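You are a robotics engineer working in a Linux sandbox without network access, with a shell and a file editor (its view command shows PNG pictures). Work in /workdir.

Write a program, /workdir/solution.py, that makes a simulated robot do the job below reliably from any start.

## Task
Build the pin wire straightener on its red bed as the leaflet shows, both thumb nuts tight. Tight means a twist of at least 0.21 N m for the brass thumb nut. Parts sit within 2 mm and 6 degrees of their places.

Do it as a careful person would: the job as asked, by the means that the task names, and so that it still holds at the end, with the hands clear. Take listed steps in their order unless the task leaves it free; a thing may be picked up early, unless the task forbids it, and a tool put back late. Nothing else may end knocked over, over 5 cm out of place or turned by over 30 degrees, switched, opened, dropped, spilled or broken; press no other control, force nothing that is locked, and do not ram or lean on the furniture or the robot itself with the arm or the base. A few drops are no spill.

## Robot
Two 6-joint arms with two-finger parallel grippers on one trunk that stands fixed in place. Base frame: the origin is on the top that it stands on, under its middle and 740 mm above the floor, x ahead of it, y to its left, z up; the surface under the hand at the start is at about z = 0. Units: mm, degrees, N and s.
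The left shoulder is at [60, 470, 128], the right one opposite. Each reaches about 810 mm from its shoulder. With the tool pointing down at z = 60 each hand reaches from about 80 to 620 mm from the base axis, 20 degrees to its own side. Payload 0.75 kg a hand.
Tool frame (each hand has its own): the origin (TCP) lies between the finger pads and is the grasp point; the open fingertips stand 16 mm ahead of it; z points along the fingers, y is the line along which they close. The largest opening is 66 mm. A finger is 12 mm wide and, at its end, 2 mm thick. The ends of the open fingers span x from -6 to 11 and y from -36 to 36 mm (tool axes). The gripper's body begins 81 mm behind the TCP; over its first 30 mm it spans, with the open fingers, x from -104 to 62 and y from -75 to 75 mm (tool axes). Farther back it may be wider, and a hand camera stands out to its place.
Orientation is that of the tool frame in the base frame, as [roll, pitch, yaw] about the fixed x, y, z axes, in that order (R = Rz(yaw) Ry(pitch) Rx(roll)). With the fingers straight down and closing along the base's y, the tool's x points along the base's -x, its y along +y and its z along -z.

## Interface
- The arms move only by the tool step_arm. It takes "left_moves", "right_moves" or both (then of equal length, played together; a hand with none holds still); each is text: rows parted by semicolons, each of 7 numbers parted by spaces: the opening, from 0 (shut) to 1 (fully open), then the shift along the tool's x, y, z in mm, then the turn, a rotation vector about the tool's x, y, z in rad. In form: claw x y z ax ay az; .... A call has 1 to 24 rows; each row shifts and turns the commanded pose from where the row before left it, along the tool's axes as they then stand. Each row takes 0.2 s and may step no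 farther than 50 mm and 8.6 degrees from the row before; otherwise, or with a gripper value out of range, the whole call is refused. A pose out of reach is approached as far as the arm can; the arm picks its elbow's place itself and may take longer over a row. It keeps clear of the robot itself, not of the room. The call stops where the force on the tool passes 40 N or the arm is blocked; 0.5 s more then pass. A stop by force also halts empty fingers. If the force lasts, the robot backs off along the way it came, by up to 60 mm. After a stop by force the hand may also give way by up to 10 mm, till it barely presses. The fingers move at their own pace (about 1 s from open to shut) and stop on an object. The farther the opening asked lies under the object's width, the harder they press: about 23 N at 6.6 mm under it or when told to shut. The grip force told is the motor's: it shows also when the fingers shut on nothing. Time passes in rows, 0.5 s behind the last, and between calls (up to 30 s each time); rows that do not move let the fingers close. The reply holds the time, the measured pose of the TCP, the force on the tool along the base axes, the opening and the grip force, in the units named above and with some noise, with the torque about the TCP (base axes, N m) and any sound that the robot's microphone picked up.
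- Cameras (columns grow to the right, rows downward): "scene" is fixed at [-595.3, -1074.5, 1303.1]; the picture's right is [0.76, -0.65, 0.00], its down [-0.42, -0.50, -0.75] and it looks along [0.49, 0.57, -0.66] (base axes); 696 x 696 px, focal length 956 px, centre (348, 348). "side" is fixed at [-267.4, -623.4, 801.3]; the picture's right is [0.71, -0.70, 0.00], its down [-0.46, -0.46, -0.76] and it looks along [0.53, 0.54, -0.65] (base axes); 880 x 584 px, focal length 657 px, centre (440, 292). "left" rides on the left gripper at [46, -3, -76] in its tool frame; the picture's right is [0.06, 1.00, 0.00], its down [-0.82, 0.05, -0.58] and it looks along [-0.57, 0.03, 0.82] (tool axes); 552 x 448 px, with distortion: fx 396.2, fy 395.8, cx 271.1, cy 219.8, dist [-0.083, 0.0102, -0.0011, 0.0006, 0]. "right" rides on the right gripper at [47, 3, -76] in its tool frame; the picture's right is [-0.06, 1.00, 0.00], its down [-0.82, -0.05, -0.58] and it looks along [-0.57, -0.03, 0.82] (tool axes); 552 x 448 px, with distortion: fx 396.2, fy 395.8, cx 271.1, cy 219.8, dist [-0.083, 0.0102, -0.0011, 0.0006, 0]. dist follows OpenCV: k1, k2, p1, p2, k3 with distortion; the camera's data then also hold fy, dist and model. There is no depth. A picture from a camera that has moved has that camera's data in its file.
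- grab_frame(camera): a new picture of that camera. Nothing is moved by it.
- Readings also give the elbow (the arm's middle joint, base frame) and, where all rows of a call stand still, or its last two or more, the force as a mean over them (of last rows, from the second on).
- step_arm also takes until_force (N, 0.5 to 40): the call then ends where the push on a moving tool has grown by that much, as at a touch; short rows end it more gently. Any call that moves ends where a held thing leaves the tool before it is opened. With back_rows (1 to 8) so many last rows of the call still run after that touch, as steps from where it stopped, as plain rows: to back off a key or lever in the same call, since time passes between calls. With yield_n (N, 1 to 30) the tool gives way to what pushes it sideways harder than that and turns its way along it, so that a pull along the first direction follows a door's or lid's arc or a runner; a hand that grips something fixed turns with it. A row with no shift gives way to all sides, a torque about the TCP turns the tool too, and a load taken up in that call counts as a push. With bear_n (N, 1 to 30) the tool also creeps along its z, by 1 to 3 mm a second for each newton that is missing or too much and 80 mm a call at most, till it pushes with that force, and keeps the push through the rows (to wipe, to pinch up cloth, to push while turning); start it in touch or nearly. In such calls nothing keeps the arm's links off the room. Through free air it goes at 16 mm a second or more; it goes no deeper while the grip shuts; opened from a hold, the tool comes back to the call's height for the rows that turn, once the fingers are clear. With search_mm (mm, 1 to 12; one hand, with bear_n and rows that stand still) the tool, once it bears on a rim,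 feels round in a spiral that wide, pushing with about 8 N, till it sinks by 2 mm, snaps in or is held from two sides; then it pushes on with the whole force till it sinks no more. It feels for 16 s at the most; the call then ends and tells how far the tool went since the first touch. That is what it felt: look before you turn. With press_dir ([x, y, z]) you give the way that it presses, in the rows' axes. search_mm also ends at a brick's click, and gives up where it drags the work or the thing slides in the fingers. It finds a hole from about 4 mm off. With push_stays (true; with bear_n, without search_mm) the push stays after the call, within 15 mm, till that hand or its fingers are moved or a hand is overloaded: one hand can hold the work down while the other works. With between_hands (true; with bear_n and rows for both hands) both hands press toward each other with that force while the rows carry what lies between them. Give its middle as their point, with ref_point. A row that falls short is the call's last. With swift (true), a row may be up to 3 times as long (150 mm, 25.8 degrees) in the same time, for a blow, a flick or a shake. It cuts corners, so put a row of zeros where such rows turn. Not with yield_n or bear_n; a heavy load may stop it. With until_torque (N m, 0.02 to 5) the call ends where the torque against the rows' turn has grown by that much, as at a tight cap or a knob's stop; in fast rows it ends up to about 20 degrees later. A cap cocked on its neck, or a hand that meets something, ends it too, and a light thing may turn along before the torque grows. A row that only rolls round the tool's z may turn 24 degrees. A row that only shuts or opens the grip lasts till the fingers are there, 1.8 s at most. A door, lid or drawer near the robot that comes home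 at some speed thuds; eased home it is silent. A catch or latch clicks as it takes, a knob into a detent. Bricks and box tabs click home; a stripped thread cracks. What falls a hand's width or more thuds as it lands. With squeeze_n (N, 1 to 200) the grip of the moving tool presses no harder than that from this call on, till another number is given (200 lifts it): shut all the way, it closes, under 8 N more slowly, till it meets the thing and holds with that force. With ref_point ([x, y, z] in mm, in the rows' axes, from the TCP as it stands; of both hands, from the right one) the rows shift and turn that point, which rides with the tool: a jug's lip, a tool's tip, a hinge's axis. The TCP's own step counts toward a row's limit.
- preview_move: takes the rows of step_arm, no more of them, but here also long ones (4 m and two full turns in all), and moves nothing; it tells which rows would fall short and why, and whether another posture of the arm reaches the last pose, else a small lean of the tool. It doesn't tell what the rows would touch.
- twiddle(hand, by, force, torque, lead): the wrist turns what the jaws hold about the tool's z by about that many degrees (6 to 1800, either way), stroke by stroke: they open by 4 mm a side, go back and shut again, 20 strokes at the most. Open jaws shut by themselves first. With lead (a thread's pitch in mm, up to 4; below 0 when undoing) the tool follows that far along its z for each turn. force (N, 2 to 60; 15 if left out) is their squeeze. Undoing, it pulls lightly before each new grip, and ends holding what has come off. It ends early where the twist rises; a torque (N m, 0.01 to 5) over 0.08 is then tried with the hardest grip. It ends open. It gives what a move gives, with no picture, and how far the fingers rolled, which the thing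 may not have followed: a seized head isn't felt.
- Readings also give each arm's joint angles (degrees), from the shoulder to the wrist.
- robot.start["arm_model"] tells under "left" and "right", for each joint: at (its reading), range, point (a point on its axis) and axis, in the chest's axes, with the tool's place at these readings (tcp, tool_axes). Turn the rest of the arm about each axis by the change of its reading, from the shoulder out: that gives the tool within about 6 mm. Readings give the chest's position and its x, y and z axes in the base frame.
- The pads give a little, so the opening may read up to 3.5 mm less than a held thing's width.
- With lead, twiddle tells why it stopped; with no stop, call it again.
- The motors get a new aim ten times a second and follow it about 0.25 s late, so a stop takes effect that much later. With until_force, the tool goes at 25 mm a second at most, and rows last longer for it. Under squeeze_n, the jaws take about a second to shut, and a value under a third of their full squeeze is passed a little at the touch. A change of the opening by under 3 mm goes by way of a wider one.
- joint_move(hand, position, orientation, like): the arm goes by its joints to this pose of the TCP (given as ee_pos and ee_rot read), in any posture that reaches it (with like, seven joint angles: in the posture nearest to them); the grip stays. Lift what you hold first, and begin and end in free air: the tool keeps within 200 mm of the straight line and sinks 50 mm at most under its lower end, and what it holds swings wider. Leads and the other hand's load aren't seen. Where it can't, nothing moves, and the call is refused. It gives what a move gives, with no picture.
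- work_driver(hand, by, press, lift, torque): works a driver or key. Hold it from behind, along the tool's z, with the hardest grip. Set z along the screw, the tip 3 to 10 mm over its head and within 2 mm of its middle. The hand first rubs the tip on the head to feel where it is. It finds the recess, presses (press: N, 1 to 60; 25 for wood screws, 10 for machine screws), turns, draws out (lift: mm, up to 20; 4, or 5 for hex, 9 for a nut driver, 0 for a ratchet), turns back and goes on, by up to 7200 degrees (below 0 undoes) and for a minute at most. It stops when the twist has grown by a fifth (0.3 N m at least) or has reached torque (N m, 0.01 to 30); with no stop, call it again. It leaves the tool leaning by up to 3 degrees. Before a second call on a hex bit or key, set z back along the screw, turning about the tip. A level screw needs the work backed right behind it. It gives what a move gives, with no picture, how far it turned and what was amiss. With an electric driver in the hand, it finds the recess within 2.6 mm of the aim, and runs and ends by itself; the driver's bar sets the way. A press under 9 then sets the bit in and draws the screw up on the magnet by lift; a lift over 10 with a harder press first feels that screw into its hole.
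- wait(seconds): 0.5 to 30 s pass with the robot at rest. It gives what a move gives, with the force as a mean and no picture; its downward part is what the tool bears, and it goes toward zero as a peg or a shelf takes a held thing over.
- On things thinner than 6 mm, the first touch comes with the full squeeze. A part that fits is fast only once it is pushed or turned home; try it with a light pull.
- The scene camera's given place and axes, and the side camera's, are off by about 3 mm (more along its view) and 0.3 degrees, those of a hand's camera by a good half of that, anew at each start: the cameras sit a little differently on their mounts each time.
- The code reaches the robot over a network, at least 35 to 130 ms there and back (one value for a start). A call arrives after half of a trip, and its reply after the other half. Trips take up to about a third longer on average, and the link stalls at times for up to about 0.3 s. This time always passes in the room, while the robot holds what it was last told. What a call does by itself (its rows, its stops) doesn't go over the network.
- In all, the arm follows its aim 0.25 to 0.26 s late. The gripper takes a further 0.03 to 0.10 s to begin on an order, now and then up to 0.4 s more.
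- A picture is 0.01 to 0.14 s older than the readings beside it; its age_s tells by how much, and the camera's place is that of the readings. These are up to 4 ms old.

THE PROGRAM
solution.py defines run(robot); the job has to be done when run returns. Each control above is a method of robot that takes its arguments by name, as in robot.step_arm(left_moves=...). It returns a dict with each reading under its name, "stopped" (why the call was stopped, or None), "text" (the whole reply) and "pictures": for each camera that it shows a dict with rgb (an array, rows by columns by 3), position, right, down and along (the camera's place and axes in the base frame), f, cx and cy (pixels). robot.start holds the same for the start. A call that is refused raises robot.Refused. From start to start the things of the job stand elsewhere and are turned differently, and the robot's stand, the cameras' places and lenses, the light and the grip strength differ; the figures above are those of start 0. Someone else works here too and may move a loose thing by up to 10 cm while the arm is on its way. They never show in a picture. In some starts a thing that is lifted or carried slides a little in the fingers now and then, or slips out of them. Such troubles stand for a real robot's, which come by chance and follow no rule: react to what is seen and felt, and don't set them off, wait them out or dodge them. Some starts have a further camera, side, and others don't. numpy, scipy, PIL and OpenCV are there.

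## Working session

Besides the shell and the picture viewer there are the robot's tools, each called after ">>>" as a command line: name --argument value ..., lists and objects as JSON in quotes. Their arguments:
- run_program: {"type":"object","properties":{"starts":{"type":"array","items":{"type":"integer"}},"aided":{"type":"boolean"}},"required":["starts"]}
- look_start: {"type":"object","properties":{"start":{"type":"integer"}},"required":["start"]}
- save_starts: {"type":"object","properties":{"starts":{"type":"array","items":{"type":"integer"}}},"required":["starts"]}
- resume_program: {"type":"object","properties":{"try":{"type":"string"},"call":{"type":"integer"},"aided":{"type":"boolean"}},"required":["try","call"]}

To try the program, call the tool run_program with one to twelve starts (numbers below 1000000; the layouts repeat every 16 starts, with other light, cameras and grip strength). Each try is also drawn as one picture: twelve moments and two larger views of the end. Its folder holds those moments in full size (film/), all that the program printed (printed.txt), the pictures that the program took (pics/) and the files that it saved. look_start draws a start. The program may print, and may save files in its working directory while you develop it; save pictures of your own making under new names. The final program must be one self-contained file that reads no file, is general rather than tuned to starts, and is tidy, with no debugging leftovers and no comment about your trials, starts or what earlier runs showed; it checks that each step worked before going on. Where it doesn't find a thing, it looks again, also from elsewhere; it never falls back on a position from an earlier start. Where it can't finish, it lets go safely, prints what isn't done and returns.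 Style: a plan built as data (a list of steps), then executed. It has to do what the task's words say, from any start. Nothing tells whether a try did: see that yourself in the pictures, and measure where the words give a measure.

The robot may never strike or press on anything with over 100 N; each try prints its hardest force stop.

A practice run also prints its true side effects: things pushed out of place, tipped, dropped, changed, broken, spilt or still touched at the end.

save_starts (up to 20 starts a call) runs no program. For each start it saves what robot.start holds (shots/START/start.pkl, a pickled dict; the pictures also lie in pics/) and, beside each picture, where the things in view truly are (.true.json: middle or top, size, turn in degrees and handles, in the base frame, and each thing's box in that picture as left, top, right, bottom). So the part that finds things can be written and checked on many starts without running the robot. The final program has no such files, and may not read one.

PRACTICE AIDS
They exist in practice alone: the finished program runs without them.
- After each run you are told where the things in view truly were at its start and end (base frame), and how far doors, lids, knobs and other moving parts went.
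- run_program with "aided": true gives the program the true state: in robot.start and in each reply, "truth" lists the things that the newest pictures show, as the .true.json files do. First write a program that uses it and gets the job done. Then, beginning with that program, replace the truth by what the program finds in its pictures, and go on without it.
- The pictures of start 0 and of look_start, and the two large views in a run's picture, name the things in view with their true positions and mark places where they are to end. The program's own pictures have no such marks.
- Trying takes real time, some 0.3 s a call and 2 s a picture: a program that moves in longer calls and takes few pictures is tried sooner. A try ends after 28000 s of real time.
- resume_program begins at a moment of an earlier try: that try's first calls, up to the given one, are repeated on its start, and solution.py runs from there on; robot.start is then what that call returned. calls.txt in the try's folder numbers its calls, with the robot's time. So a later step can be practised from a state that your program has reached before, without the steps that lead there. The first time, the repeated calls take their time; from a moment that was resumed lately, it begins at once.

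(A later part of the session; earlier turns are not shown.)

>>> run_program --starts '[161,162,163,164,165,166,167,168,169,170,171,172]'

```text
start 161: the program ran to its end; ended at 1178 s after 1086 calls; force stops 0; side effects: none; picture: runs/033_start161/film.png
truly, at the start (base frame, mm): roller axle middle [330.0, 324.0, 34.0], turned -90.0 degrees; brass spacer middle [271.0, 144.0, 5.0], turned -109.0 degrees; grooved roller middle [101.0, -238.0, 9.0], turned 156.0 degrees; roller axle middle [330.0, 282.0, 34.0], turned -90.0 degrees; brass spacer middle [422.0, 221.0, 5.0], turned -99.0 degrees; grooved roller middle [378.0, -127.0, 9.0], turned -108.0 degrees; roller axle middle [330.0, 240.0, 34.0], turned -90.0 degrees; brass spacer middle [521.0, 268.0, 5.0], turned 171.0 degrees; grooved roller middle [156.0, -25.0, 9.0], turned -124.0 degrees; roller axle middle [330.0, 198.0, 34.0], turned -90.0 degrees; brass spacer middle [192.0, 63.0, 5.0], turned 156.0 degrees; grooved roller middle [207.0, -452.0, 9.0], turned 40.0 degrees; roller axle middle [330.0, 156.0, 34.0], turned -90.0 degrees; brass spacer middle [217.0, 170.0, 5.0], turned -12.0 degrees; grooved roller middle [163.0, -156.0, 9.0], turned 146.0 degrees; black bridge plate middle [350.0, -330.0, 21.0], turned -90.0 degrees
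truly, at the end (base frame, mm): roller axle middle [298.0, 16.0, 32.0], turned -124.0 degrees; brass spacer middle [263.0, -68.0, 25.0], turned -153.0 degrees; grooved roller middle [298.0, -96.0, 38.0], turned 179.0 degrees; roller axle middle [263.0, -12.0, 32.0], turned -134.0 degrees; brass spacer middle [262.0, -12.0, 25.0], turned -120.0 degrees; grooved roller middle [297.0, -41.0, 38.0], turned -174.0 degrees; roller axle middle [297.0, -40.0, 32.0], turned -134.0 degrees; brass spacer middle [298.0, 16.0, 25.0], turned 134.0 degrees; grooved roller middle [263.0, -68.0, 38.0], turned 177.0 degrees; roller axle middle [262.0, -68.0, 32.0], turned -142.0 degrees; brass spacer middle [298.0, -96.0, 25.0], turned 140.0 degrees; grooved roller middle [298.0, 16.0, 38.0], turned 127.0 degrees; roller axle middle [298.0, -96.0, 32.0], turned -149.0 degrees; brass spacer middle [297.0, -40.0, 25.0], turned 42.0 degrees; grooved roller middle [263.0, -12.0, 38.0], turned 71.0 degrees; black bridge plate middle [280.0, -41.0, 51.0], turned -90.0 degrees

start 162: the program ran to its end; ended at 1156 s after 1079 calls; force stops 0; side effects: none; picture: runs/033_start162/film.png
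truly, at the start (base frame, mm): roller axle middle [380.0, 424.0, 34.0], turned -90.0 degrees; brass spacer middle [256.0, 493.0, 5.0], turned -143.0 degrees; grooved roller middle [262.0, 201.0, 9.0], turned -12.0 degrees; roller axle middle [380.0, 382.0, 34.0], turned -90.0 degrees; brass spacer middle [458.0, 102.0, 5.0], turned 75.0 degrees; grooved roller middle [279.0, -152.0, 9.0], turned 108.0 degrees; roller axle middle [380.0, 340.0, 34.0], turned -90.0 degrees; brass spacer middle [251.0, -41.0, 5.0], turned -76.0 degrees; grooved roller middle [241.0, -311.0, 9.0], turned 168.0 degrees; roller axle middle [380.0, 298.0, 34.0], turned -90.0 degrees; brass spacer middle [459.0, 47.0, 5.0], turned -143.0 degrees; grooved roller middle [181.0, -13.0, 9.0], turned 26.0 degrees; roller axle middle [380.0, 256.0, 34.0], turned -90.0 degrees; brass spacer middle [108.0, 204.0, 5.0], turned -74.0 degrees; grooved roller middle [305.0, -219.0, 9.0], turned -86.0 degrees; black bridge plate middle [400.0, -230.0, 21.0], turned -90.0 degrees
truly, at the end (base frame, mm): roller axle middle [348.0, 116.0, 32.0], turned -124.0 degrees; brass spacer middle [348.0, 117.0, 25.0], turned 127.0 degrees; grooved roller middle [347.0, 60.0, 38.0], turned 37.0 degrees; roller axle middle [313.0, 88.0, 32.0], turned -125.0 degrees; brass spacer middle [348.0, 60.0, 25.0], turned 76.0 degrees; grooved roller middle [313.0, 88.0, 38.0], turned 168.0 degrees; roller axle middle [347.0, 60.0, 32.0], turned -127.0 degrees; brass spacer middle [348.0, 4.0, 25.0], turned -91.0 degrees; grooved roller middle [348.0, 117.0, 38.0], turned -12.0 degrees; roller axle middle [312.0, 32.0, 32.0], turned -125.0 degrees; brass spacer middle [312.0, 32.0, 25.0], turned -150.0 degrees;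 grooved roller middle [312.0, 32.0, 38.0], turned 114.0 degrees; roller axle middle [348.0, 4.0, 32.0], turned -128.0 degrees; brass spacer middle [313.0, 88.0, 25.0], turned -51.0 degrees; grooved roller middle [348.0, 4.0, 38.0], turned 154.0 degrees; black bridge plate middle [330.0, 61.0, 51.0], turned -90.0 degrees

start 163: the program ran to its end; ended at 1179 s after 1061 calls; force stops 0; side effects: none; picture: runs/033_start163/film.png
truly, at the start (base frame, mm): roller axle middle [380.0, 324.0, 34.0], turned -90.0 degrees; brass spacer middle [410.0, -46.0, 5.0], turned 67.0 degrees; grooved roller middle [247.0, -90.0, 9.0], turned 65.0 degrees; roller axle middle [380.0, 282.0, 34.0], turned -90.0 degrees; brass spacer middle [323.0, 200.0, 5.0], turned -126.0 degrees; grooved roller middle [129.0, -172.0, 9.0], turned -170.0 degrees; roller axle middle [380.0, 240.0, 34.0], turned -90.0 degrees; brass spacer middle [238.0, 303.0, 5.0], turned 29.0 degrees; grooved roller middle [421.0, -102.0, 9.0], turned 57.0 degrees; roller axle middle [380.0, 198.0, 34.0], turned -90.0 degrees; brass spacer middle [263.0, 53.0, 5.0], turned -25.0 degrees; grooved roller middle [541.0, -357.0, 9.0], turned -178.0 degrees; roller axle middle [380.0, 156.0, 34.0], turned -90.0 degrees; brass spacer middle [103.0, 225.0, 5.0], turned -165.0 degrees; grooved roller middle [62.0, -295.0, 9.0], turned -96.0 degrees; black bridge plate middle [400.0, -330.0, 21.0], turned -90.0 degrees
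truly, at the end (base frame, mm): roller axle middle [348.0, 16.0, 32.0], turned -124.0 degrees; brass spacer middle [348.0, -96.0, 25.0], turned 105.0 degrees; grooved roller middle [348.0, -40.0, 38.0], turned 87.0 degrees; roller axle middle [313.0, -12.0, 32.0], turned -125.0 degrees; brass spacer middle [348.0, -40.0, 25.0], turned -163.0 degrees; grooved roller middle [313.0, -12.0, 38.0], turned 107.0 degrees; roller axle middle [348.0, -40.0, 32.0], turned -136.0 degrees; brass spacer middle [348.0, 16.0, 25.0], turned 14.0 degrees; grooved roller middle [313.0, -68.0, 38.0], turned -75.0 degrees; roller axle middle [313.0, -68.0, 32.0], turned -147.0 degrees; brass spacer middle [313.0, -68.0, 25.0], turned 29.0 degrees; grooved roller middle [348.0, -96.0, 38.0], turned -88.0 degrees; roller axle middle [348.0, -96.0, 32.0], turned -148.0 degrees; grooved roller middle [348.0, 16.0, 38.0], turned 106.0 degrees; black bridge plate middle [330.0, -41.0, 51.0], turned -90.0 degrees; brass thumb nut middle [330.0, 58.0, 62.0], turned -70.0 degrees

start 164: the program ran to its end; ended at 1123 s after 1018 calls; force stops 0; side effects: none; picture: runs/033_start164/film.png
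truly, at the start (base frame, mm): roller axle middle [380.0, 374.0, 34.0], turned -90.0 degrees; brass spacer middle [262.0, 135.0, 5.0], turned 112.0 degrees; grooved roller middle [336.0, -408.0, 9.0], turned -85.0 degrees; roller axle middle [380.0, 332.0, 34.0], turned -90.0 degrees; brass spacer middle [115.0, 186.0, 5.0], turned -49.0 degrees; grooved roller middle [241.0, -200.0, 9.0], turned -64.0 degrees; roller axle middle [380.0, 290.0, 34.0], turned -90.0 degrees; brass spacer middle [226.0, 221.0, 5.0], turned -137.0 degrees; grooved roller middle [112.0, -78.0, 9.0], turned -153.0 degrees; roller axle middle [380.0, 248.0, 34.0], turned -90.0 degrees; brass spacer middle [337.0, 230.0, 5.0], turned 16.0 degrees; grooved roller middle [249.0, 25.0, 9.0], turned 130.0 degrees; roller axle middle [380.0, 206.0, 34.0], turned -90.0 degrees; brass spacer middle [306.0, 291.0, 5.0], turned -134.0 degrees; grooved roller middle [314.0, -173.0, 9.0], turned 2.0 degrees; black bridge plate middle [400.0, -280.0, 21.0], turned -90.0 degrees
truly, at the end (base frame, mm): roller axle middle [348.0, 66.0, 32.0], turned -122.0 degrees; brass spacer middle [348.0, -46.0, 25.0], turned 57.0 degrees; grooved roller middle [348.0, 66.0, 38.0], turned 7.0 degrees; roller axle middle [312.0, 38.0, 32.0], turned -127.0 degrees; brass spacer middle [312.0, 38.0, 25.0], turned -27.0 degrees; roller axle middle [348.0, 10.0, 32.0], turned -125.0 degrees; brass spacer middle [348.0, 10.0, 25.0], turned -145.0 degrees; grooved roller middle [312.0, 38.0, 38.0], turned -101.0 degrees; roller axle middle [313.0, -18.0, 32.0], turned -126.0 degrees; brass spacer middle [313.0, -18.0, 25.0], turned -45.0 degrees; grooved roller middle [348.0, 10.0, 38.0], turned 93.0 degrees;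 roller axle middle [348.0, -46.0, 32.0], turned -146.0 degrees; brass spacer middle [348.0, 66.0, 25.0], turned -157.0 degrees; grooved roller middle [313.0, -17.0, 38.0], turned -28.0 degrees; black bridge plate middle [330.0, 11.0, 51.0], turned -90.0 degrees; brass thumb nut middle [330.0, -88.0, 62.0], turned -49.0 degrees

start 165: the program ran to its end; ended at 1262 s after 1130 calls; force stops 0; side effects: none; picture: runs/033_start165/film.png
truly, at the start (base frame, mm): roller axle middle [380.0, 474.0, 34.0], turned -90.0 degrees; brass spacer middle [416.0, 345.0, 5.0], turned -18.0 degrees; grooved roller middle [174.0, 153.0, 9.0], turned -57.0 degrees; roller axle middle [380.0, 432.0, 34.0], turned -90.0 degrees; brass spacer middle [398.0, 258.0, 5.0], turned 130.0 degrees; grooved roller middle [179.0, -105.0, 9.0], turned -38.0 degrees; roller axle middle [380.0, 390.0, 34.0], turned -90.0 degrees; brass spacer middle [58.0, 187.0, 5.0], turned 1.0 degrees; grooved roller middle [171.0, -292.0, 9.0], turned 103.0 degrees; roller axle middle [380.0, 348.0, 34.0], turned -90.0 degrees; brass spacer middle [236.0, 323.0, 5.0], turned -61.0 degrees; grooved roller middle [186.0, -186.0, 9.0], turned 91.0 degrees; roller axle middle [380.0, 306.0, 34.0], turned -90.0 degrees; brass spacer middle [453.0, 82.0, 5.0], turned 49.0 degrees; grooved roller middle [295.0, -162.0, 9.0], turned -48.0 degrees; black bridge plate middle [400.0, -180.0, 21.0], turned -90.0 degrees
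truly, at the end (base frame, mm): roller axle middle [347.0, 166.0, 32.0], turned -132.0 degrees; grooved roller middle [347.0, 109.0, 38.0], turned 11.0 degrees; roller axle middle [312.0, 138.0, 32.0], turned -135.0 degrees; brass spacer middle [313.0, 82.0, 25.0], turned 10.0 degrees; grooved roller middle [313.0, 81.0, 38.0], turned 52.0 degrees; roller axle middle [347.0, 109.0, 32.0], turned -124.0 degrees; brass spacer middle [347.0, 166.0, 25.0], turned 44.0 degrees; grooved roller middle [348.0, 166.0, 38.0], turned -91.0 degrees; roller axle middle [313.0, 82.0, 32.0], turned -127.0 degrees; brass spacer middle [347.0, 110.0, 25.0], turned -67.0 degrees; grooved roller middle [347.0, 54.0, 38.0], turned -68.0 degrees; roller axle middle [347.0, 54.0, 32.0], turned -110.0 degrees; brass spacer middle [347.0, 54.0, 25.0], turned 34.0 degrees; grooved roller middle [312.0, 138.0, 38.0], turned 12.0 degrees; black bridge plate middle [330.0, 109.0, 51.0], turned -90.0 degrees; brass thumb nut middle [330.0, 12.0, 62.0], turned -2.0 degrees

start 166: the program ran to its end; ended at 1239 s after 1115 calls; force stops 0; side effects: none; picture: runs/033_start166/film.png
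truly, at the start (base frame, mm): roller axle middle [330.0, 324.0, 34.0], turned -90.0 degrees; brass spacer middle [361.0, 302.0, 5.0], turned -179.0 degrees; grooved roller middle [158.0, -83.0, 9.0], turned 54.0 degrees; roller axle middle [330.0, 282.0, 34.0], turned -90.0 degrees; brass spacer middle [195.0, 104.0, 5.0], turned 128.0 degrees; grooved roller middle [150.0, -159.0, 9.0], turned 35.0 degrees; roller axle middle [330.0, 240.0, 34.0], turned -90.0 degrees; brass spacer middle [205.0, 289.0, 5.0], turned 120.0 degrees; grooved roller middle [57.0, -267.0, 9.0], turned -173.0 degrees; roller axle middle [330.0, 198.0, 34.0], turned -90.0 degrees; brass spacer middle [58.0, 96.0, 5.0], turned -151.0 degrees; grooved roller middle [496.0, -258.0, 9.0], turned -175.0 degrees; roller axle middle [330.0, 156.0, 34.0], turned -90.0 degrees; brass spacer middle [376.0, 128.0, 5.0], turned -60.0 degrees; grooved roller middle [180.0, -268.0, 9.0], turned -152.0 degrees; black bridge plate middle [350.0, -330.0, 21.0], turned -90.0 degrees
truly, at the end (base frame, mm): roller axle middle [297.0, 16.0, 32.0], turned -123.0 degrees; grooved roller middle [297.0, -40.0, 38.0], turned -15.0 degrees; roller axle middle [263.0, -13.0, 32.0], turned -140.0 degrees; brass spacer middle [297.0, -96.0, 25.0], turned 118.0 degrees; grooved roller middle [263.0, -68.0, 38.0], turned -31.0 degrees; roller axle middle [298.0, -40.0, 32.0], turned -137.0 degrees; brass spacer middle [263.0, -12.0, 25.0], turned 166.0 degrees; grooved roller middle [297.0, 16.0, 38.0], turned 164.0 degrees; roller axle middle [263.0, -68.0, 32.0], turned -135.0 degrees; brass spacer middle [298.0, -40.0, 25.0], turned 179.0 degrees; grooved roller middle [297.0, -97.0, 38.0], turned -2.0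 degrees; roller axle middle [297.0, -97.0, 32.0], turned -148.0 degrees; brass spacer middle [263.0, -68.0, 25.0], turned -99.0 degrees; grooved roller middle [263.0, -13.0, 38.0], turned -134.0 degrees; black bridge plate middle [280.0, -40.0, 51.0], turned -90.0 degrees; brass thumb nut middle [280.0, 58.0, 62.0], turned 20.0 degrees

start 167: the program ran to its end; ended at 1284 s after 1168 calls; force stops 0; side effects: none; picture: runs/033_start167/film.png
truly, at the start (base frame, mm): roller axle middle [330.0, 324.0, 34.0], turned -90.0 degrees; brass spacer middle [398.0, 63.0, 5.0], turned -50.0 degrees; grooved roller middle [412.0, -36.0, 9.0], turned -88.0 degrees; roller axle middle [330.0, 282.0, 34.0], turned -90.0 degrees; brass spacer middle [107.0, 208.0, 5.0], turned -130.0 degrees; grooved roller middle [33.0, -98.0, 9.0], turned 163.0 degrees; roller axle middle [330.0, 240.0, 34.0], turned -90.0 degrees; brass spacer middle [171.0, -104.0, 5.0], turned 59.0 degrees; grooved roller middle [235.0, -273.0, 9.0], turned 117.0 degrees; roller axle middle [330.0, 198.0, 34.0], turned -90.0 degrees; brass spacer middle [272.0, 385.0, 5.0], turned -5.0 degrees; grooved roller middle [389.0, -108.0, 9.0], turned -36.0 degrees; roller axle middle [330.0, 156.0, 34.0], turned -90.0 degrees; brass spacer middle [187.0, -156.0, 5.0], turned -29.0 degrees; grooved roller middle [193.0, -402.0, 9.0], turned -137.0 degrees; black bridge plate middle [350.0, -330.0, 21.0], turned -90.0 degrees
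truly, at the end (base frame, mm): roller axle middle [298.0, 16.0, 32.0], turned -120.0 degrees; brass spacer middle [298.0, -40.0, 25.0], turned -50.0 degrees; grooved roller middle [262.0, -68.0, 38.0], turned -118.0 degrees; roller axle middle [263.0, -12.0, 32.0], turned -136.0 degrees; grooved roller middle [263.0, -12.0, 38.0], turned 88.0 degrees; roller axle middle [298.0, -40.0, 32.0], turned -136.0 degrees; brass spacer middle [262.0, -68.0, 25.0], turned 37.0 degrees; roller axle middle [263.0, -68.0, 32.0], turned -145.0 degrees; brass spacer middle [298.0, 16.0, 25.0], turned -44.0 degrees; grooved roller middle [298.0, -40.0, 38.0], turned -80.0 degrees; roller axle middle [297.0, -96.0, 32.0], turned -144.0 degrees; brass spacer middle [298.0, -96.0, 25.0], turned -37.0 degrees; grooved roller middle [298.0, 16.0, 38.0], turned 51.0 degrees; black bridge plate middle [280.0, -41.0, 51.0], turned -90.0 degrees; brass thumb nut middle [280.0, 58.0, 62.0], turned -37.0 degrees; brass thumb nut middle [280.0, -138.0, 62.0], turned -32.0 degrees

start 168: the program ran to its end; ended at 1168 s after 1092 calls; force stops 0; side effects: none; picture: runs/033_start168/film.png
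truly, at the start (base frame, mm): roller axle middle [330.0, 324.0, 34.0], turned -90.0 degrees; brass spacer middle [221.0, 92.0, 5.0], turned 177.0 degrees; grooved roller middle [83.0, -337.0, 9.0], turned 152.0 degrees; roller axle middle [330.0, 282.0, 34.0], turned -90.0 degrees; brass spacer middle [205.0, 52.0, 5.0], turned 16.0 degrees; grooved roller middle [190.0, -50.0, 9.0], turned -134.0 degrees; roller axle middle [330.0, 240.0, 34.0], turned -90.0 degrees; brass spacer middle [225.0, 136.0, 5.0], turned -127.0 degrees; grooved roller middle [270.0, -199.0, 9.0], turned -88.0 degrees; roller axle middle [330.0, 198.0, 34.0], turned -90.0 degrees; brass spacer middle [90.0, -117.0, 5.0], turned 168.0 degrees; grooved roller middle [172.0, -371.0, 9.0], turned 86.0 degrees; roller axle middle [330.0, 156.0, 34.0], turned -90.0 degrees; brass spacer middle [144.0, 5.0, 5.0], turned -29.0 degrees; grooved roller middle [359.0, -161.0, 9.0], turned -68.0 degrees; black bridge plate middle [350.0, -330.0, 21.0], turned -90.0 degrees
truly, at the end (base frame, mm): roller axle middle [297.0, 16.0, 32.0], turned -124.0 degrees; brass spacer middle [298.0, -40.0, 25.0], turned 132.0 degrees; grooved roller middle [297.0, 16.0, 38.0], turned -66.0 degrees; roller axle middle [263.0, -12.0, 32.0], turned -135.0 degrees; brass spacer middle [297.0, -96.0, 25.0], turned 53.0 degrees; grooved roller middle [298.0, -41.0, 38.0], turned 166.0 degrees; roller axle middle [298.0, -40.0, 32.0], turned -135.0 degrees; brass spacer middle [263.0, -12.0, 25.0], turned -119.0 degrees; grooved roller middle [263.0, -68.0, 38.0], turned -170.0 degrees; roller axle middle [263.0, -68.0, 32.0], turned -90.0 degrees; brass spacer middle [297.0, 16.0, 25.0], turned 147.0 degrees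; grooved roller middle [297.0, -96.0, 38.0], turned 168.0 degrees; roller axle middle [297.0, -96.0, 32.0], turned -147.0 degrees; brass spacer middle [262.0, -68.0, 25.0], turned -51.0 degrees; grooved roller middle [263.0, -13.0, 38.0], turned -82.0 degrees; black bridge plate middle [280.0, -41.0, 51.0], turned -90.0 degrees

start 169: the program ran to its end; ended at 1118 s after 1035 calls; force stops 0; side effects: none; picture: runs/033_start169/film.png
truly, at the start (base frame, mm): roller axle middle [380.0, 374.0, 34.0], turned -90.0 degrees; brass spacer middle [412.0, -33.0, 5.0], turned -149.0 degrees; grooved roller middle [206.0, -248.0, 9.0], turned 68.0 degrees; roller axle middle [380.0, 332.0, 34.0], turned -90.0 degrees; brass spacer middle [199.0, 289.0, 5.0], turned -108.0 degrees; grooved roller middle [239.0, -433.0, 9.0], turned 133.0 degrees; roller axle middle [380.0, 290.0, 34.0], turned -90.0 degrees; brass spacer middle [415.0, 66.0, 5.0], turned -134.0 degrees; grooved roller middle [196.0, -162.0, 9.0], turned -74.0 degrees; roller axle middle [380.0, 248.0, 34.0], turned -90.0 degrees; brass spacer middle [247.0, 310.0, 5.0], turned -43.0 degrees; grooved roller middle [288.0, -151.0, 9.0], turned -151.0 degrees; roller axle middle [380.0, 206.0, 34.0], turned -90.0 degrees; brass spacer middle [162.0, 43.0, 5.0], turned -118.0 degrees; grooved roller middle [264.0, 21.0, 9.0], turned -54.0 degrees; black bridge plate middle [400.0, -280.0, 21.0], turned -90.0 degrees
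truly, at the end (base frame, mm): roller axle middle [347.0, 66.0, 32.0], turned -123.0 degrees; brass spacer middle [348.0, -46.0, 25.0], turned -110.0 degrees; grooved roller middle [347.0, -46.0, 38.0], turned 114.0 degrees; roller axle middle [312.0, 38.0, 32.0], turned -125.0 degrees; brass spacer middle [313.0, 38.0, 25.0], turned -107.0 degrees; grooved roller middle [347.0, 65.0, 38.0], turned -24.0 degrees; roller axle middle [348.0, 9.0, 32.0], turned -125.0 degrees; brass spacer middle [313.0, -18.0, 25.0], turned -156.0 degrees; grooved roller middle [312.0, 38.0, 38.0], turned -21.0 degrees; roller axle middle [313.0, -18.0, 32.0], turned -125.0 degrees; brass spacer middle [347.0, 66.0, 25.0], turned -64.0 degrees; grooved roller middle [313.0, -18.0, 38.0], turned 164.0 degrees; roller axle middle [348.0, -46.0, 32.0], turned -133.0 degrees; brass spacer middle [348.0, 10.0, 25.0], turned -103.0 degrees; grooved roller middle [348.0, 9.0, 38.0], turned -127.0 degrees; black bridge plate middle [330.0, 10.0, 51.0], turned -90.0 degrees

start 170: the program ran to its end; ended at 1244 s after 1070 calls; force stops 0; side effects: none; picture: runs/033_start170/film.png
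truly, at the start (base frame, mm): roller axle middle [380.0, 324.0, 34.0], turned -90.0 degrees; brass spacer middle [354.0, 110.0, 5.0], turned -43.0 degrees; grooved roller middle [153.0, 4.0, 9.0], turned -82.0 degrees; roller axle middle [380.0, 282.0, 34.0], turned -90.0 degrees; brass spacer middle [277.0, 202.0, 5.0], turned 49.0 degrees; grooved roller middle [179.0, -98.0, 9.0], turned 101.0 degrees; roller axle middle [380.0, 240.0, 34.0], turned -90.0 degrees; brass spacer middle [418.0, 159.0, 5.0], turned -81.0 degrees; grooved roller middle [229.0, -295.0, 9.0], turned -12.0 degrees; roller axle middle [380.0, 198.0, 34.0], turned -90.0 degrees; brass spacer middle [262.0, -135.0, 5.0], turned -66.0 degrees; grooved roller middle [324.0, -278.0, 9.0], turned 89.0 degrees; roller axle middle [380.0, 156.0, 34.0], turned -90.0 degrees; brass spacer middle [201.0, 179.0, 5.0], turned -77.0 degrees; grooved roller middle [485.0, -306.0, 9.0], turned 84.0 degrees; black bridge plate middle [400.0, -330.0, 21.0], turned -90.0 degrees
truly, at the end (base frame, mm): roller axle middle [347.0, 16.0, 32.0], turned -122.0 degrees; brass spacer middle [313.0, -68.0, 25.0], turned -15.0 degrees; grooved roller middle [313.0, -68.0, 38.0], turned -149.0 degrees; roller axle middle [313.0, -12.0, 32.0], turned -126.0 degrees; brass spacer middle [313.0, -12.0, 25.0], turned 43.0 degrees; grooved roller middle [348.0, -40.0, 38.0], turned 34.0 degrees; roller axle middle [347.0, -40.0, 32.0], turned -125.0 degrees; brass spacer middle [348.0, -40.0, 25.0], turned 46.0 degrees; grooved roller middle [347.0, -96.0, 38.0], turned 47.0 degrees; roller axle middle [313.0, -68.0, 32.0], turned -137.0 degrees; brass spacer middle [348.0, -96.0, 25.0], turned -120.0 degrees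; grooved roller middle [313.0, -12.0, 38.0], turned 50.0 degrees; roller axle middle [348.0, -96.0, 32.0], turned -145.0 degrees; grooved roller middle [347.0, 16.0, 38.0], turned 135.0 degrees; black bridge plate middle [330.0, -40.0, 51.0], turned -90.0 degrees; brass thumb nut middle [330.0, -138.0, 62.0], turned -112.0 degrees

start 171: the program ran to its end; ended at 1328 s after 1220 calls; force stops 0; side effects: none; picture: runs/033_start171/film.png
truly, at the start (base frame, mm): roller axle middle [330.0, 324.0, 34.0], turned -90.0 degrees; brass spacer middle [150.0, -16.0, 5.0], turned -18.0 degrees; grooved roller middle [407.0, -150.0, 9.0], turned -87.0 degrees; roller axle middle [330.0, 282.0, 34.0], turned -90.0 degrees; brass spacer middle [351.0, 70.0, 5.0], turned -53.0 degrees; grooved roller middle [465.0, -300.0, 9.0], turned -132.0 degrees; roller axle middle [330.0, 240.0, 34.0], turned -90.0 degrees; brass spacer middle [248.0, 232.0, 5.0], turned 55.0 degrees; grooved roller middle [231.0, -328.0, 9.0], turned 58.0 degrees; roller axle middle [330.0, 198.0, 34.0], turned -90.0 degrees; brass spacer middle [199.0, 154.0, 5.0], turned -120.0 degrees; grooved roller middle [155.0, 67.0, 9.0], turned 63.0 degrees; roller axle middle [330.0, 156.0, 34.0], turned -90.0 degrees; brass spacer middle [290.0, 110.0, 5.0], turned -48.0 degrees; grooved roller middle [136.0, -187.0, 9.0], turned 34.0 degrees; black bridge plate middle [350.0, -330.0, 21.0], turned -90.0 degrees
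truly, at the end (base frame, mm): roller axle middle [298.0, 16.0, 32.0], turned -126.0 degrees; brass spacer middle [298.0, -96.0, 25.0], turned -39.0 degrees; grooved roller middle [298.0, -40.0, 38.0], turned -139.0 degrees; roller axle middle [263.0, -12.0, 32.0], turned -136.0 degrees; brass spacer middle [263.0, -68.0, 25.0], turned 60.0 degrees; grooved roller middle [298.0, 16.0, 38.0], turned -102.0 degrees; roller axle middle [298.0, -40.0, 32.0], turned -134.0 degrees; brass spacer middle [298.0, 16.0, 25.0], turned 48.0 degrees; grooved roller middle [298.0, -96.0, 38.0], turned 119.0 degrees; roller axle middle [262.0, -68.0, 32.0], turned -78.0 degrees; brass spacer middle [263.0, -12.0, 25.0], turned -95.0 degrees; grooved roller middle [262.0, -69.0, 38.0], turned -2.0 degrees; roller axle middle [298.0, -96.0, 32.0], turned -149.0 degrees; brass spacer middle [298.0, -40.0, 25.0], turned -15.0 degrees; grooved roller middle [263.0, -12.0, 38.0], turned -65.0 degrees; black bridge plate middle [280.0, -41.0, 51.0], turned -90.0 degrees

start 172: the program ran to its end; ended at 10 s after 5 calls; force stops 0; side effects: none; picture: runs/033_start172/film.png
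truly, at the start (base frame, mm): roller axle middle [380.0, 324.0, 34.0], turned -90.0 degrees; brass spacer middle [262.0, -32.0, 5.0], turned 92.0 degrees; grooved roller middle [197.0, -222.0, 9.0], turned 115.0 degrees; roller axle middle [380.0, 282.0, 34.0], turned -90.0 degrees; brass spacer middle [313.0, 229.0, 5.0], turned 98.0 degrees; grooved roller middle [281.0, -473.0, 9.0], turned 29.0 degrees; roller axle middle [380.0, 240.0, 34.0], turned -90.0 degrees; brass spacer middle [401.0, -46.0, 5.0], turned 164.0 degrees; grooved roller middle [493.0, -411.0, 9.0], turned 42.0 degrees; roller axle middle [380.0, 198.0, 34.0], turned -90.0 degrees; brass spacer middle [425.0, 104.0, 5.0], turned 119.0 degrees; grooved roller middle [31.0, -326.0, 9.0], turned 56.0 degrees; roller axle middle [380.0, 156.0, 34.0], turned -90.0 degrees; brass spacer middle [450.0, -70.0, 5.0], turned 64.0 degrees; grooved roller middle [166.0, -360.0, 9.0], turned -127.0 degrees; black bridge plate middle [400.0, -330.0, 21.0], turned -90.0 degrees
truly, at the end (base frame, mm): roller axle middle [380.0, 324.0, 34.0], turned -90.0 degrees; brass spacer middle [262.0, -32.0, 5.0], turned 92.0 degrees; grooved roller middle [197.0, -222.0, 9.0], turned 115.0 degrees; roller axle middle [380.0, 282.0, 34.0], turned -90.0 degrees; brass spacer middle [313.0, 229.0, 5.0], turned 98.0 degrees; grooved roller middle [281.0, -473.0, 9.0], turned 29.0 degrees; roller axle middle [380.0, 240.0, 34.0], turned -90.0 degrees; brass spacer middle [401.0, -46.0, 5.0], turned 164.0 degrees; grooved roller middle [493.0, -411.0, 9.0], turned 42.0 degrees; roller axle middle [380.0, 198.0, 34.0], turned -90.0 degrees; brass spacer middle [425.0, 104.0, 5.0], turned 119.0 degrees; grooved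 roller middle [31.0, -326.0, 9.0], turned 56.0 degrees; roller axle middle [380.0, 156.0, 34.0], turned -90.0 degrees; brass spacer middle [450.0, -70.0, 5.0], turned 64.0 degrees; black bridge plate middle [400.0, -330.0, 21.0], turned -90.0 degrees; brass thumb nut middle [144.0, 267.0, 9.0], turned 80.0 degrees
Stopped because the arm was stopped in row 14 (right hand): the arm was blocked; the commanded pose is now the measured one. Not done: put the axle at (17.5, -56) on the bed; put the axle at (-17.5, -28) on the bed; put the axle at (17.5, 0) on the bed; put the axle at (-17.5, 28) on the bed; put the axle at (17.5, 56) on the bed; put the spacer at (17.5, -56) on the bed; put the spacer at (-17.5, -28) on the bed; put the spacer at (17.5, 0) on the bed; put the spacer at (-17.5, 28) on the bed; put the spacer at (17.5, 56) on the bed; put the roller at (17.5, 0) on the bed; put the roller at (-17.5, -28) on the bed; put the roller at (-17.5, 28) on the bed; put the roller at (17.5, -56) on the bed; put the roller at (17.5, 56) on the bed; put the bridge plate at (0, 0) on the bed; put the thumb nut at (0, -98) on the bed; tighten the thumb nut at (0, -98) on the bed; put the thumb nut at (0, 98) on the bed; tighten the thumb nut at (0, 98) on the bed.
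```

```bash
cd /workdir && ls runs/033_start172 && cat runs/033_start172/calls.txt | cut -c1-900 && cat runs/033_start172/printed.txt; wc -l solution.py src/*.py
```

```text
calls.txt
film
film.png
pics
printed.txt
solution.py
1 0.1 s grab_frame
2 0.1 s grab_frame
3 2.5 s step_arm
4 6.4 s step_arm
5 9.5 s step_arm
Stopped because the arm was stopped in row 14 (right hand): the arm was blocked; the commanded pose is now the measured one. Not done: put the axle at (17.5, -56) on the bed; put the axle at (-17.5, -28) on the bed; put the axle at (17.5, 0) on the bed; put the axle at (-17.5, 28) on the bed; put the axle at (17.5, 56) on the bed; put the spacer at (17.5, -56) on the bed; put the spacer at (-17.5, -28) on the bed; put the spacer at (17.5, 0) on the bed; put the spacer at (-17.5, 28) on the bed; put the spacer at (17.5, 56) on the bed; put the roller at (17.5, 0) on the bed; put the roller at (-17.5, -28) on the bed; put the roller at (-17.5, 28) on the bed; put the roller at (17.5, -56) on the bed; put the roller at (17.5, 56) on the bed; put the bridge plate at (0, 0) on the bed; put the thumb nut at (0, -98) on the bed; tighten the thumb nut at (0, -98) on the bed; put the thumb nut at (0, 98) on the bed; tighten the thumb nut at (0, 98) on the bed.
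  2234 solution.py
   179 src/10_core.py
   158 src/15_view.py
   238 src/20_arm.py
   398 src/35_find.py
    65 src/37_calib.py
   281 src/40_bench.py
   370 src/50_survey.py
   573 src/60_build.py
    16 src/70_run.py
  4512 total
```

```bash
cd /workdir && cat src/50_survey.py src/70_run.py
```

```text
# ---------------------------------------------------------------------------------------
# Getting about, and looking around
# ---------------------------------------------------------------------------------------

# Views of the bed for calibration: yaw off the arm's heading, lean, and the camera's distance.
BED_VIEWS = [(0, 5, 290), (40, -5, 250), (-25, -5, 270), (60, 10, 210), (30, 25, 260), (0, 20, 210),
             (-35, 25, 270), (-50, 5, 230), (-20, 10, 190), (15, -8, 195), (25, 5, 340)]
BEST_RAY = np.array([-np.sin(np.radians(25)), 0, np.cos(np.radians(25))])
TRAVEL_GAP = 25.0


class Scout:
    """Moves the arms between places without touching anything, and keeps the bench's map."""

    def __init__(self, robot):
        self.robot = robot
        self.arms = [Arm(robot, hand) for hand in ("left", "right")]
        self.bench = Bench([arm.shoulder for arm in self.arms])
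        self.fixed_cameras = [name for name in ("scene", "side") if name in robot.start["pictures"]]
        self.views, self.sightings, self.spots = [], [], {}

    # Getting about

    def gaps(self, arm, q):
        """How far an arm, with what it holds, keeps from everything at each row of joint angles."""
        points = hand_points(arm.opening, arm.held)
        return np.minimum(clearance(arm, q, points, self.bench.solids(), TRAVEL_GAP),
                          apply(arm.pose_at(q), points)[..., 2].min(axis=1))

    def travel(self, arm, pose):
        """Bring an arm to a pose by the first route that keeps clear, with the other arm out of the way."""
        for other in self.arms:
            if other is not arm and self.in_the_way(other):
                self.swing(other, self.parking(other))
        self.swing(arm, pose)

    def side_ways(self, arm, pose):
        """Ways that bring a load to a pose over the bed from the bed's side rather than across the work."""
        bed = self.bench.bed
        start, end = (apply(inverse(bed), tool[:3, 3]) for tool in (arm.pose, pose))
        lane = np.array([85.0, 165.0])
        if np.all(np.abs(start[:2]) < lane * 0.6) or np.any(np.abs(end[:2]) > lane):
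            return []
        ways = []
        for side in (1, -1) if start[0] > 0 else (-1, 1):
            stops = [np.clip(start[1], -lane[1], lane[1])] * int(side * start[0] < lane[0]) + [end[1]]
            poses = shift(apply(bed, [(side * lane[0], y, end[2]) for y in stops]) - pose[:3, 3]) @ pose
            if side * start[0] > -40 and arm.reaches(poses).all():
                ways.append(list(arm.joints_for(poses)))
        return ways

    def swing(self, arm, pose):
        def raised(q, height):
            tool = arm.pose_at(q)
            return arm.joints_for(shift(UP * max(height - tool[2, 3], 0)) @ tool)

        def tucked(q):
            tool = tool_pose(at_height(arm.shoulder + apply(turn("z", q[0]), [290, 0, 0]), 230), q[0] - q[5])
            return arm.joints_for(tool)

        start, goal = arm.q, arm.joints_for(pose)
        if not np.isfinite(goal).all():
            raise Trouble("a pose is out of reach")
        heavy = arm.held is not None and arm.held.kind is PLATE
        ways = self.side_ways(arm, pose) if arm.held and not heavy else []
        routes = ways + [[raised(start, pose[2, 3])] + way for way in ways]
        routes += [[]] + [[raised(start, height), raised(goal, height)] for height in (130, 180)]
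        routes += [[raised(start, 150), tucked(start), tucked(goal), raised(goal, 150)]]
        best, widest = None, -np.inf
        for route in routes:
            corners = [q for q in [start, *route, goal] if np.isfinite(q).all()]
            path = np.vstack([np.linspace(a, b, 2 + int(np.abs(b - a).max() / 2))
                              for a, b in zip(corners, corners[1:])])
            gaps = self.gaps(arm, path)
            # Near its ends a route may keep as close as they are.
            places = arm.pose_at(path)[:, :3, 3]
            needed = np.minimum.reduce([gaps[end] + 0.15 * norm(places - places[end]) for end in (0, -1)])
            spare = (gaps - np.minimum(needed, TRAVEL_GAP)).min()
            if arm.held:
                # A load is carried no higher than it has to be.
                spare -= 0.15 * max(places[:, 2].max() - max(places[0, 2], places[-1, 2], 130), 0)
            if spare > widest:
                best, widest, narrowest = path, spare, gaps[1:].min() - min(gaps[0], 0)
            if spare > -2:
                break
        LOG("  swing", arm.hand, pose[:3, 3], len(route), round(widest, 1), round(narrowest, 1))
        if narrowest < -1:
            raise Trouble("there is no clear way")
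        stopped = arm.follow(best, 22 if heavy else 40)["stopped"]
        if stopped:
            raise Trouble(f"the arm was {stopped}")

    @staticmethod
    def parking(arm):
        return tool_pose(at_height(arm.shoulder + [240, -30 * arm.side, 0], 260), 0)

    def in_the_way(self, arm):
        return norm(arm.pose[:3, 3] - self.parking(arm)[:3, 3]) > 40

    def park(self):
        for arm in sorted(self.arms, key=lambda arm: -arm.pose[2, 3]):
            if self.in_the_way(arm):
                self.swing(arm, self.parking(arm))

    # Looking around

    def glance(self, arm, pose):
        """The view from a pose, or None if the arm doesn't get there."""
        arm.opening = FULL_OPENING
        try:
            self.travel(arm, pose)
        except Trouble:
            LOG("NO GLANCE", sys.exc_info()[1])
            return None
        return arm.look()

    def look_at(self, arm, target, turned, lean, distance):
        """A view of a target from a clear pose near the wished one (`turned` is off the arm's heading), or None."""
        options = itertools.product((0, -15, 15, -30, 30), (0, 6, 12, 20, 28), (0, 25, 50, 90, 140))
        options = np.array(sorted(options, key=lambda option: np.abs(option) @ [1, 1.5, 0.5]))
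        poses = tool_pose(target, arm.heading_to(target) + turned + options[:, 0], lean + options[:, 1],
                          arm.mount[:3, 3] + BEST_RAY * (distance + options[:, 2:]))
        arm.opening = FULL_OPENING
        for pose in poses[arm.reaches(poses, 6)]:
            if self.gaps(arm, arm.joints_for(pose)[None])[0] >= TRAVEL_GAP:
                return self.glance(arm, pose)
        return None

    def note_overview(self):
        """Rough places of the leaflet and the bed from the fixed cameras."""
        self.views = [View(self.robot.grab_frame(camera=name)["pictures"][name]) for name in self.fixed_cameras]
        self.bench.leaflet = find_leaflet(self.views)
        self.bench.bed = next(iter(bed_candidates(self.views)), None)

    def red_patches(self):
        """Where the bed may be, as the fixed cameras show and then as the hands' cameras do."""
        yield from bed_candidates(self.views)[:2]
        for heading, arm in itertools.product((-60, -20), self.arms):
            place = arm.shoulder + apply(turn("z", heading * arm.side), [260, 0, 200])
            view = self.glance(arm, tool_pose(place, heading * arm.side, 20))
            yield from bed_candidates([view])[:1] if view else []

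    def find_bed(self):
        """Move the arms out of the fixed cameras' view, and try the red patches until one has the bed's holes."""
        self.note_overview()
        self.park()
        self.note_overview()
        for self.bench.bed in self.red_patches():
            self.sightings = []
            nearer_first = sorted(self.arms, key=lambda arm: norm(arm.shoulder - self.bench.bed[:3, 3]))
            if all(map(self.calibrate_arm, nearer_first)):
                for view in self.views:
                    view.update()
                self.bench.leaflet = find_leaflet(self.views)
                return
        raise Trouble("the red bed is not to be seen")

    def calibrate_arm(self, arm):
        """Look at the bare bed's holes from many sides; gives whether they showed often enough."""
        count = 0
        for turned, lean, distance in BED_VIEWS:
            view = self.look_at(arm, at_height(self.bench.bed[:3, 3], BED_TOP), turned * arm.side, lean, distance)
            if view is None:
                continue
            arm.learn_bias(view)
            self.views.append(view)
            pixels = find_holes(view, self.bench.bed, trusted=count >= 3)
            LOG(" bedview", arm.hand, turned, lean, distance, None if pixels is None else np.isfinite(pixels).sum() // 2)
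            if pixels is not None:
                self.sightings.append((view, pixels))
                count += 1
                if count <= 4:
                    self.bench.bed, _ = calibrate(self.arms, self.sightings, self.bench.bed)
        if count < 4:
            return False
        self.bench.bed, misfit = calibrate(self.arms, self.sightings, self.bench.bed)
        arm.tint = table_tint([view for view in self.views if view.arm is arm], self.bench.bed)
        LOG("calib", arm.hand, count, misfit, self.bench.bed[:2, 3], yaw_of(self.bench.bed), arm.errors)
        return misfit < 1

    def note_rings(self, view, middle=None, reach=330):
        """Enter the loose rings that a view shows into the map."""
        # An upturned nut looks much like a spacer, and no nut is handled before the spacers are built.
        small = UPTURNED_NUT if len(self.bench.built(SPACER)) == SPACER.count else SPACER
        close_up = view.arm is not None and middle is not None
        for kind, place, quality in find_rings(view, (ROLLER, NUT, small), middle, reach):
            if not self.bench.in_work_area(place, -50) or self.bench.on_fixture(place):
                continue
            quality *= min(1.0, (300 / norm(place - view.pose[:3, 3])) ** 0.5)
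            # A ring seen from as far as the fixed cameras are may be placed two centimetres wrong.
            overlapping = [part for part in self.bench.parts if part.kind in RINGS and not part.built
                           and norm(part.place[:2] - place[:2]) < 0.42 * (part.kind.width + kind.width)
                           + 12 * (part.kind is kind and min(quality, part.quality) < 0.55)]
            part = min(overlapping, key=lambda part: norm(part.place - place), default=None)
            if part is None:
                self.bench.parts.append(Part(kind, shift(place), quality))
            elif not part.tumbled and (quality >= part.quality - 0.05 or (close_up and part.kind is kind)):
                part.kind, part.pose, part.quality = kind, shift(place), quality

    def is_new(self, view, kind, place):
        """Whether a view shows a place in the work area where the map has no part of this kind, and no stud."""
        pixel, bench = view.project(place), self.bench
        known = [apply(part.pose, -UP * kind.height * share) for part in bench.parts if part.kind.name == kind.name
                 for share in (0, 0.25, 0.5, 0.75)]
        known += list(apply(bench.bed, at_height(STUDS, STUD_TOP)))
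        return (bench.in_work_area(place) and not bench.under_leaflet(place)
                and all(norm(view.on_level(pixel, other[2])[0] - other) > 9 for other in known))

    def look_closer(self, view, place):
        """Two close views of a place from different sides, as far as the arm gets there."""
        return list(filter(None, [self.look_at(view.arm, place, turned, -8, 180) for turned in (70, -70)]))

    def borne_out(self, view, kind, guesses, fit):
        """The first fit to a view's guesses that further views bear out: those views and the pose, or None."""
        for guess in (guess for guess in guesses if self.is_new(view, kind, guess[:3, 3])):
            pose, support = fit([view], kind, guess)
            LOG("  tumbled?", fit.__name__, pose[:3, 3], pose[:3, 2], support)
            if support > 0.62 and self.is_new(view, kind, pose[:3, 3]):
                views = [view, *self.look_closer(view, pose[:3, 3])]
                pose, support = fit(views, kind, guess)
                LOG("  tumbled!", pose[:3, 3], pose[:3, 2], support, len(views))
                keep_view("tumbled_" + kind.name, views[-1], part=pose)
                if len(views) > 1 and support > 0.59 and self.is_new(view, kind, pose[:3, 3]):
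                    return views, pose
        return None

    def note_lying(self, view, kind):
        """Enter an axle that lies on its side, or a ring on its rim."""
        def fit_in_free_room(views, kind, guess):
            middle, support = fit_lying(views, kind, guess)
            free = self.bench.room_at(middle[:3, 3]) > min(kind.width, kind.barrel) / 2 - 6
            return middle, support * free * (1.0 if middle[2, 3] < kind.width else 0.9)

        guesses = find_bars(view) if kind is AXLE else find_patches(view, kind)
        found = self.borne_out(view, kind, guesses, fit_in_free_room)
        if found:
            self.bench.parts.append(Part(kind, lying_pose(kind, *found)))

    def note_tilted(self, view, kind):
        """Enter a ring or the plate that may lie tilted or on top of something."""
        guesses, fit = (find_hole_patterns(view), fit_plate) if kind is PLATE else (find_bores(view, kind), fit_tilted)
        found = self.borne_out(view, kind, guesses, fit)
        if found:
            self.bench.parts.append(Part(kind, found[1]))

    def note_standing(self, view, axle):
        """Enter an axle that stands on its end: back in the rack, on the table or on top of something."""
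        spots, rack = find_axle_tops(view, axle.height + RACK_TOP / 2), self.bench.rack
        for slot in apply(rack, at_height(RACK_SLOTS, RACK_FLOOR + axle.height)) if rack is not None else []:
            spots.insert(0, find_axle_top(view, slot, 5))
        for spot in spots:
            if spot is not None and self.is_new(view, axle, spot):
                closer = self.look_closer(view, spot)
                top = locate_axle_top(view, closer, spot) if len(closer) == 2 else None
                LOG("  standing", spot, top)
                if top is not None and self.is_new(view, axle, top) and self.bench.room_at(top - UP * 18) > 0:
                    self.bench.parts.append(Part(axle, shift(top)))
                    return

    def note_strays(self, view, kind):
        """Look in a view for a part that has been dropped, however it has come to rest."""
        notes = {AXLE: [self.note_lying, self.note_standing], PLATE: [self.note_tilted]}
        for note in notes.get(kind, [self.note_tilted, self.note_lying]):
            if self.missing([kind]):
                note(view, kind)

    def note_pattern(self, view, find, z, pattern, needed):
        """Add a view's spots on a level to those that its arm has seen; gives the pattern's pose if enough shows.

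        Where the new spots make up a good part of the pattern, the arm has a look or two at all of it.
        """
        spots = self.spots.setdefault((view.arm.hand, z), [])
        _, before = match_pattern(np.reshape(spots, (-1, 3)), pattern, 3.5)
        for spot in find(view, z):
            if self.bench.in_work_area(spot):
                spots[:] = [other for other in spots[-60:] if norm(other - spot) > 4] + [spot]
        pose, count = match_pattern(np.reshape(spots, (-1, 3)), pattern, 3.5)
        if count >= needed:
            return flat_pose(*pose)
        for turned in (0, 60) if count > max(before, needed - 3) else ():
            LOG("  partial", z, pose, count)
            whole = self.look_at(view.arm, at_height(pose, z), turned, 0, 290)
            found = whole and self.note_pattern(whole, find, z, pattern, needed)
            if found is not None:
                return found
        return None

    def note_rack(self, view):
        bench, top = self.bench, RACK_FLOOR + AXLE.height
        bench.rack = self.note_pattern(view, find_axle_tops, top, RACK_SLOTS, 5)
        if bench.rack is not None:
            bench.parts += [Part(AXLE, shift(place)) for place in apply(bench.rack, at_height(RACK_SLOTS, top))]

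    def note_plate(self, view):
        for floor in (STAND_TOP, 0):
            pose = self.note_pattern(view, find_plate_holes, floor + PLATE.height, PLATE_HOLES, 6)
            if pose is not None:
                if floor and self.bench.stand is None:
                    self.bench.stand = pose
                self.bench.parts.append(Part(PLATE, pose @ shift(UP * (floor + PLATE.height))))
                return

    def note_resting_plate(self, views):
        """Enter the plate if it rests above its place, on the studs or the axles."""
        pose, support = fit_plate(views, PLATE, self.bench.bed @ shift(UP * ((POST_TOP + STUD_TOP) / 2 + PLATE.height)))
        LOG("  resting", apply(inverse(self.bench.bed), pose[:3, 3]), pose[:3, 2], support)
        if support > 0.6:
            self.bench.parts.append(Part(PLATE, pose))

    def note_view(self, view):
        """Enter what a view shows into the map."""
        if view.arm is None:
            view.tint = table_tint([view], self.bench.bed)
            self.note_rings(view, self.bench.bed[:3, 3], 520)
            return
        self.note_rings(view)
        if self.bench.rack is None and self.missing([AXLE]):
            self.note_rack(view)
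        if self.bench.stand is None and self.missing([PLATE]):
            self.note_plate(view)

    def missing(self, kinds):
        return [kind for kind in kinds if sum(part.kind.name == kind.name for part in self.bench.parts) < kind.count]

    def search(self, kinds, most, earlier=(), trail=None):
        """Take the views that show most of what is least seen so far, until all parts of these kinds are found.

        A part that has been lost comes with a `trail`: the surroundings of the places on it are searched first.
        """
        grid = at_height(np.mgrid[20:700:35, -900:900:35].reshape(2, -1).T, max(kind.height for kind in kinds))
        grid = grid[self.bench.in_work_area(grid, 60)]
        grid = grid[np.min([solid.distance(grid) for solid in self.bench.fixtures()], axis=0) > -10]
        options = []
        for arm in self.arms:
            headings, radii, turns, leans = np.mgrid[-105:46:15, 210:520:75, -135:136:45, -15:16:15].reshape(4, -1)
            places = arm.shoulder + radii[:, None] * turn("z", headings * arm.side)[:, :3, 0]
            poses = tool_pose(at_height(places, 235), headings * arm.side + turns, leans)
            poses = poses[arm.reaches(poses, 5)]
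            arm.opening = FULL_OPENING
            poses = poses[self.gaps(arm, arm.joints_for(poses)) >= TRAVEL_GAP]
            lens = next(view for view in self.views if view.arm is arm)
            options += zip(itertools.repeat(arm), poses, lens.shows(poses @ arm.camera_in_tool(), grid))
        unseen = np.ones(len(grid))
        for view in earlier:
            if view.arm is not None:
                unseen *= 1 - 0.7 * view.shows(view.pose[None], grid)[0]
        if trail:
            unseen *= 0.03 + np.exp(-(norm(grid[:, None, :2] - np.array(trail)[:, :2]).min(axis=1) / 110) ** 2)
        for _ in range(most):
            if not self.missing(kinds):
                return
            gains = [(shown @ unseen) * (1.0 if self.in_the_way(arm) else 0.7) for arm, _, shown in options]
            arm, pose, shown = options.pop(int(np.argmax(gains)))
            view = self.glance(arm, pose)
            if view is None:
                continue
            self.views.append(view)
            self.note_view(view)
            for kind in kinds if trail is not None else []:
                self.note_strays(view, kind)
            unseen *= 1 - 0.7 * shown
            LOG(" search", arm.hand, pose[:3, 3], round(max(gains), 1), [kind.name for kind in self.missing(kinds)])

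    def survey(self):
        for view in reversed(self.views):
            self.note_view(view)
        self.search((AXLE, SPACER, ROLLER, PLATE, NUT), 30, earlier=self.views)
        self.bench.leaflet = find_leaflet(self.views)



def run(robot):
    """Find the kit, work through the plan, and leave the hands clear."""
    fitter, steps = Fitter(robot), make_plan()
    try:
        fitter.find_bed()
        fitter.survey()
        while steps:
            fitter.do(steps[0])
            steps.pop(0)
    except MISHAPS as trouble:
        print(f"Stopped because {trouble}. Not done: {'; '.join(map(str, steps))}.")
    try:
        fitter.withdraw()
    except MISHAPS as trouble:
        print(f"The hands are not clear of the work, because {trouble}.")
```

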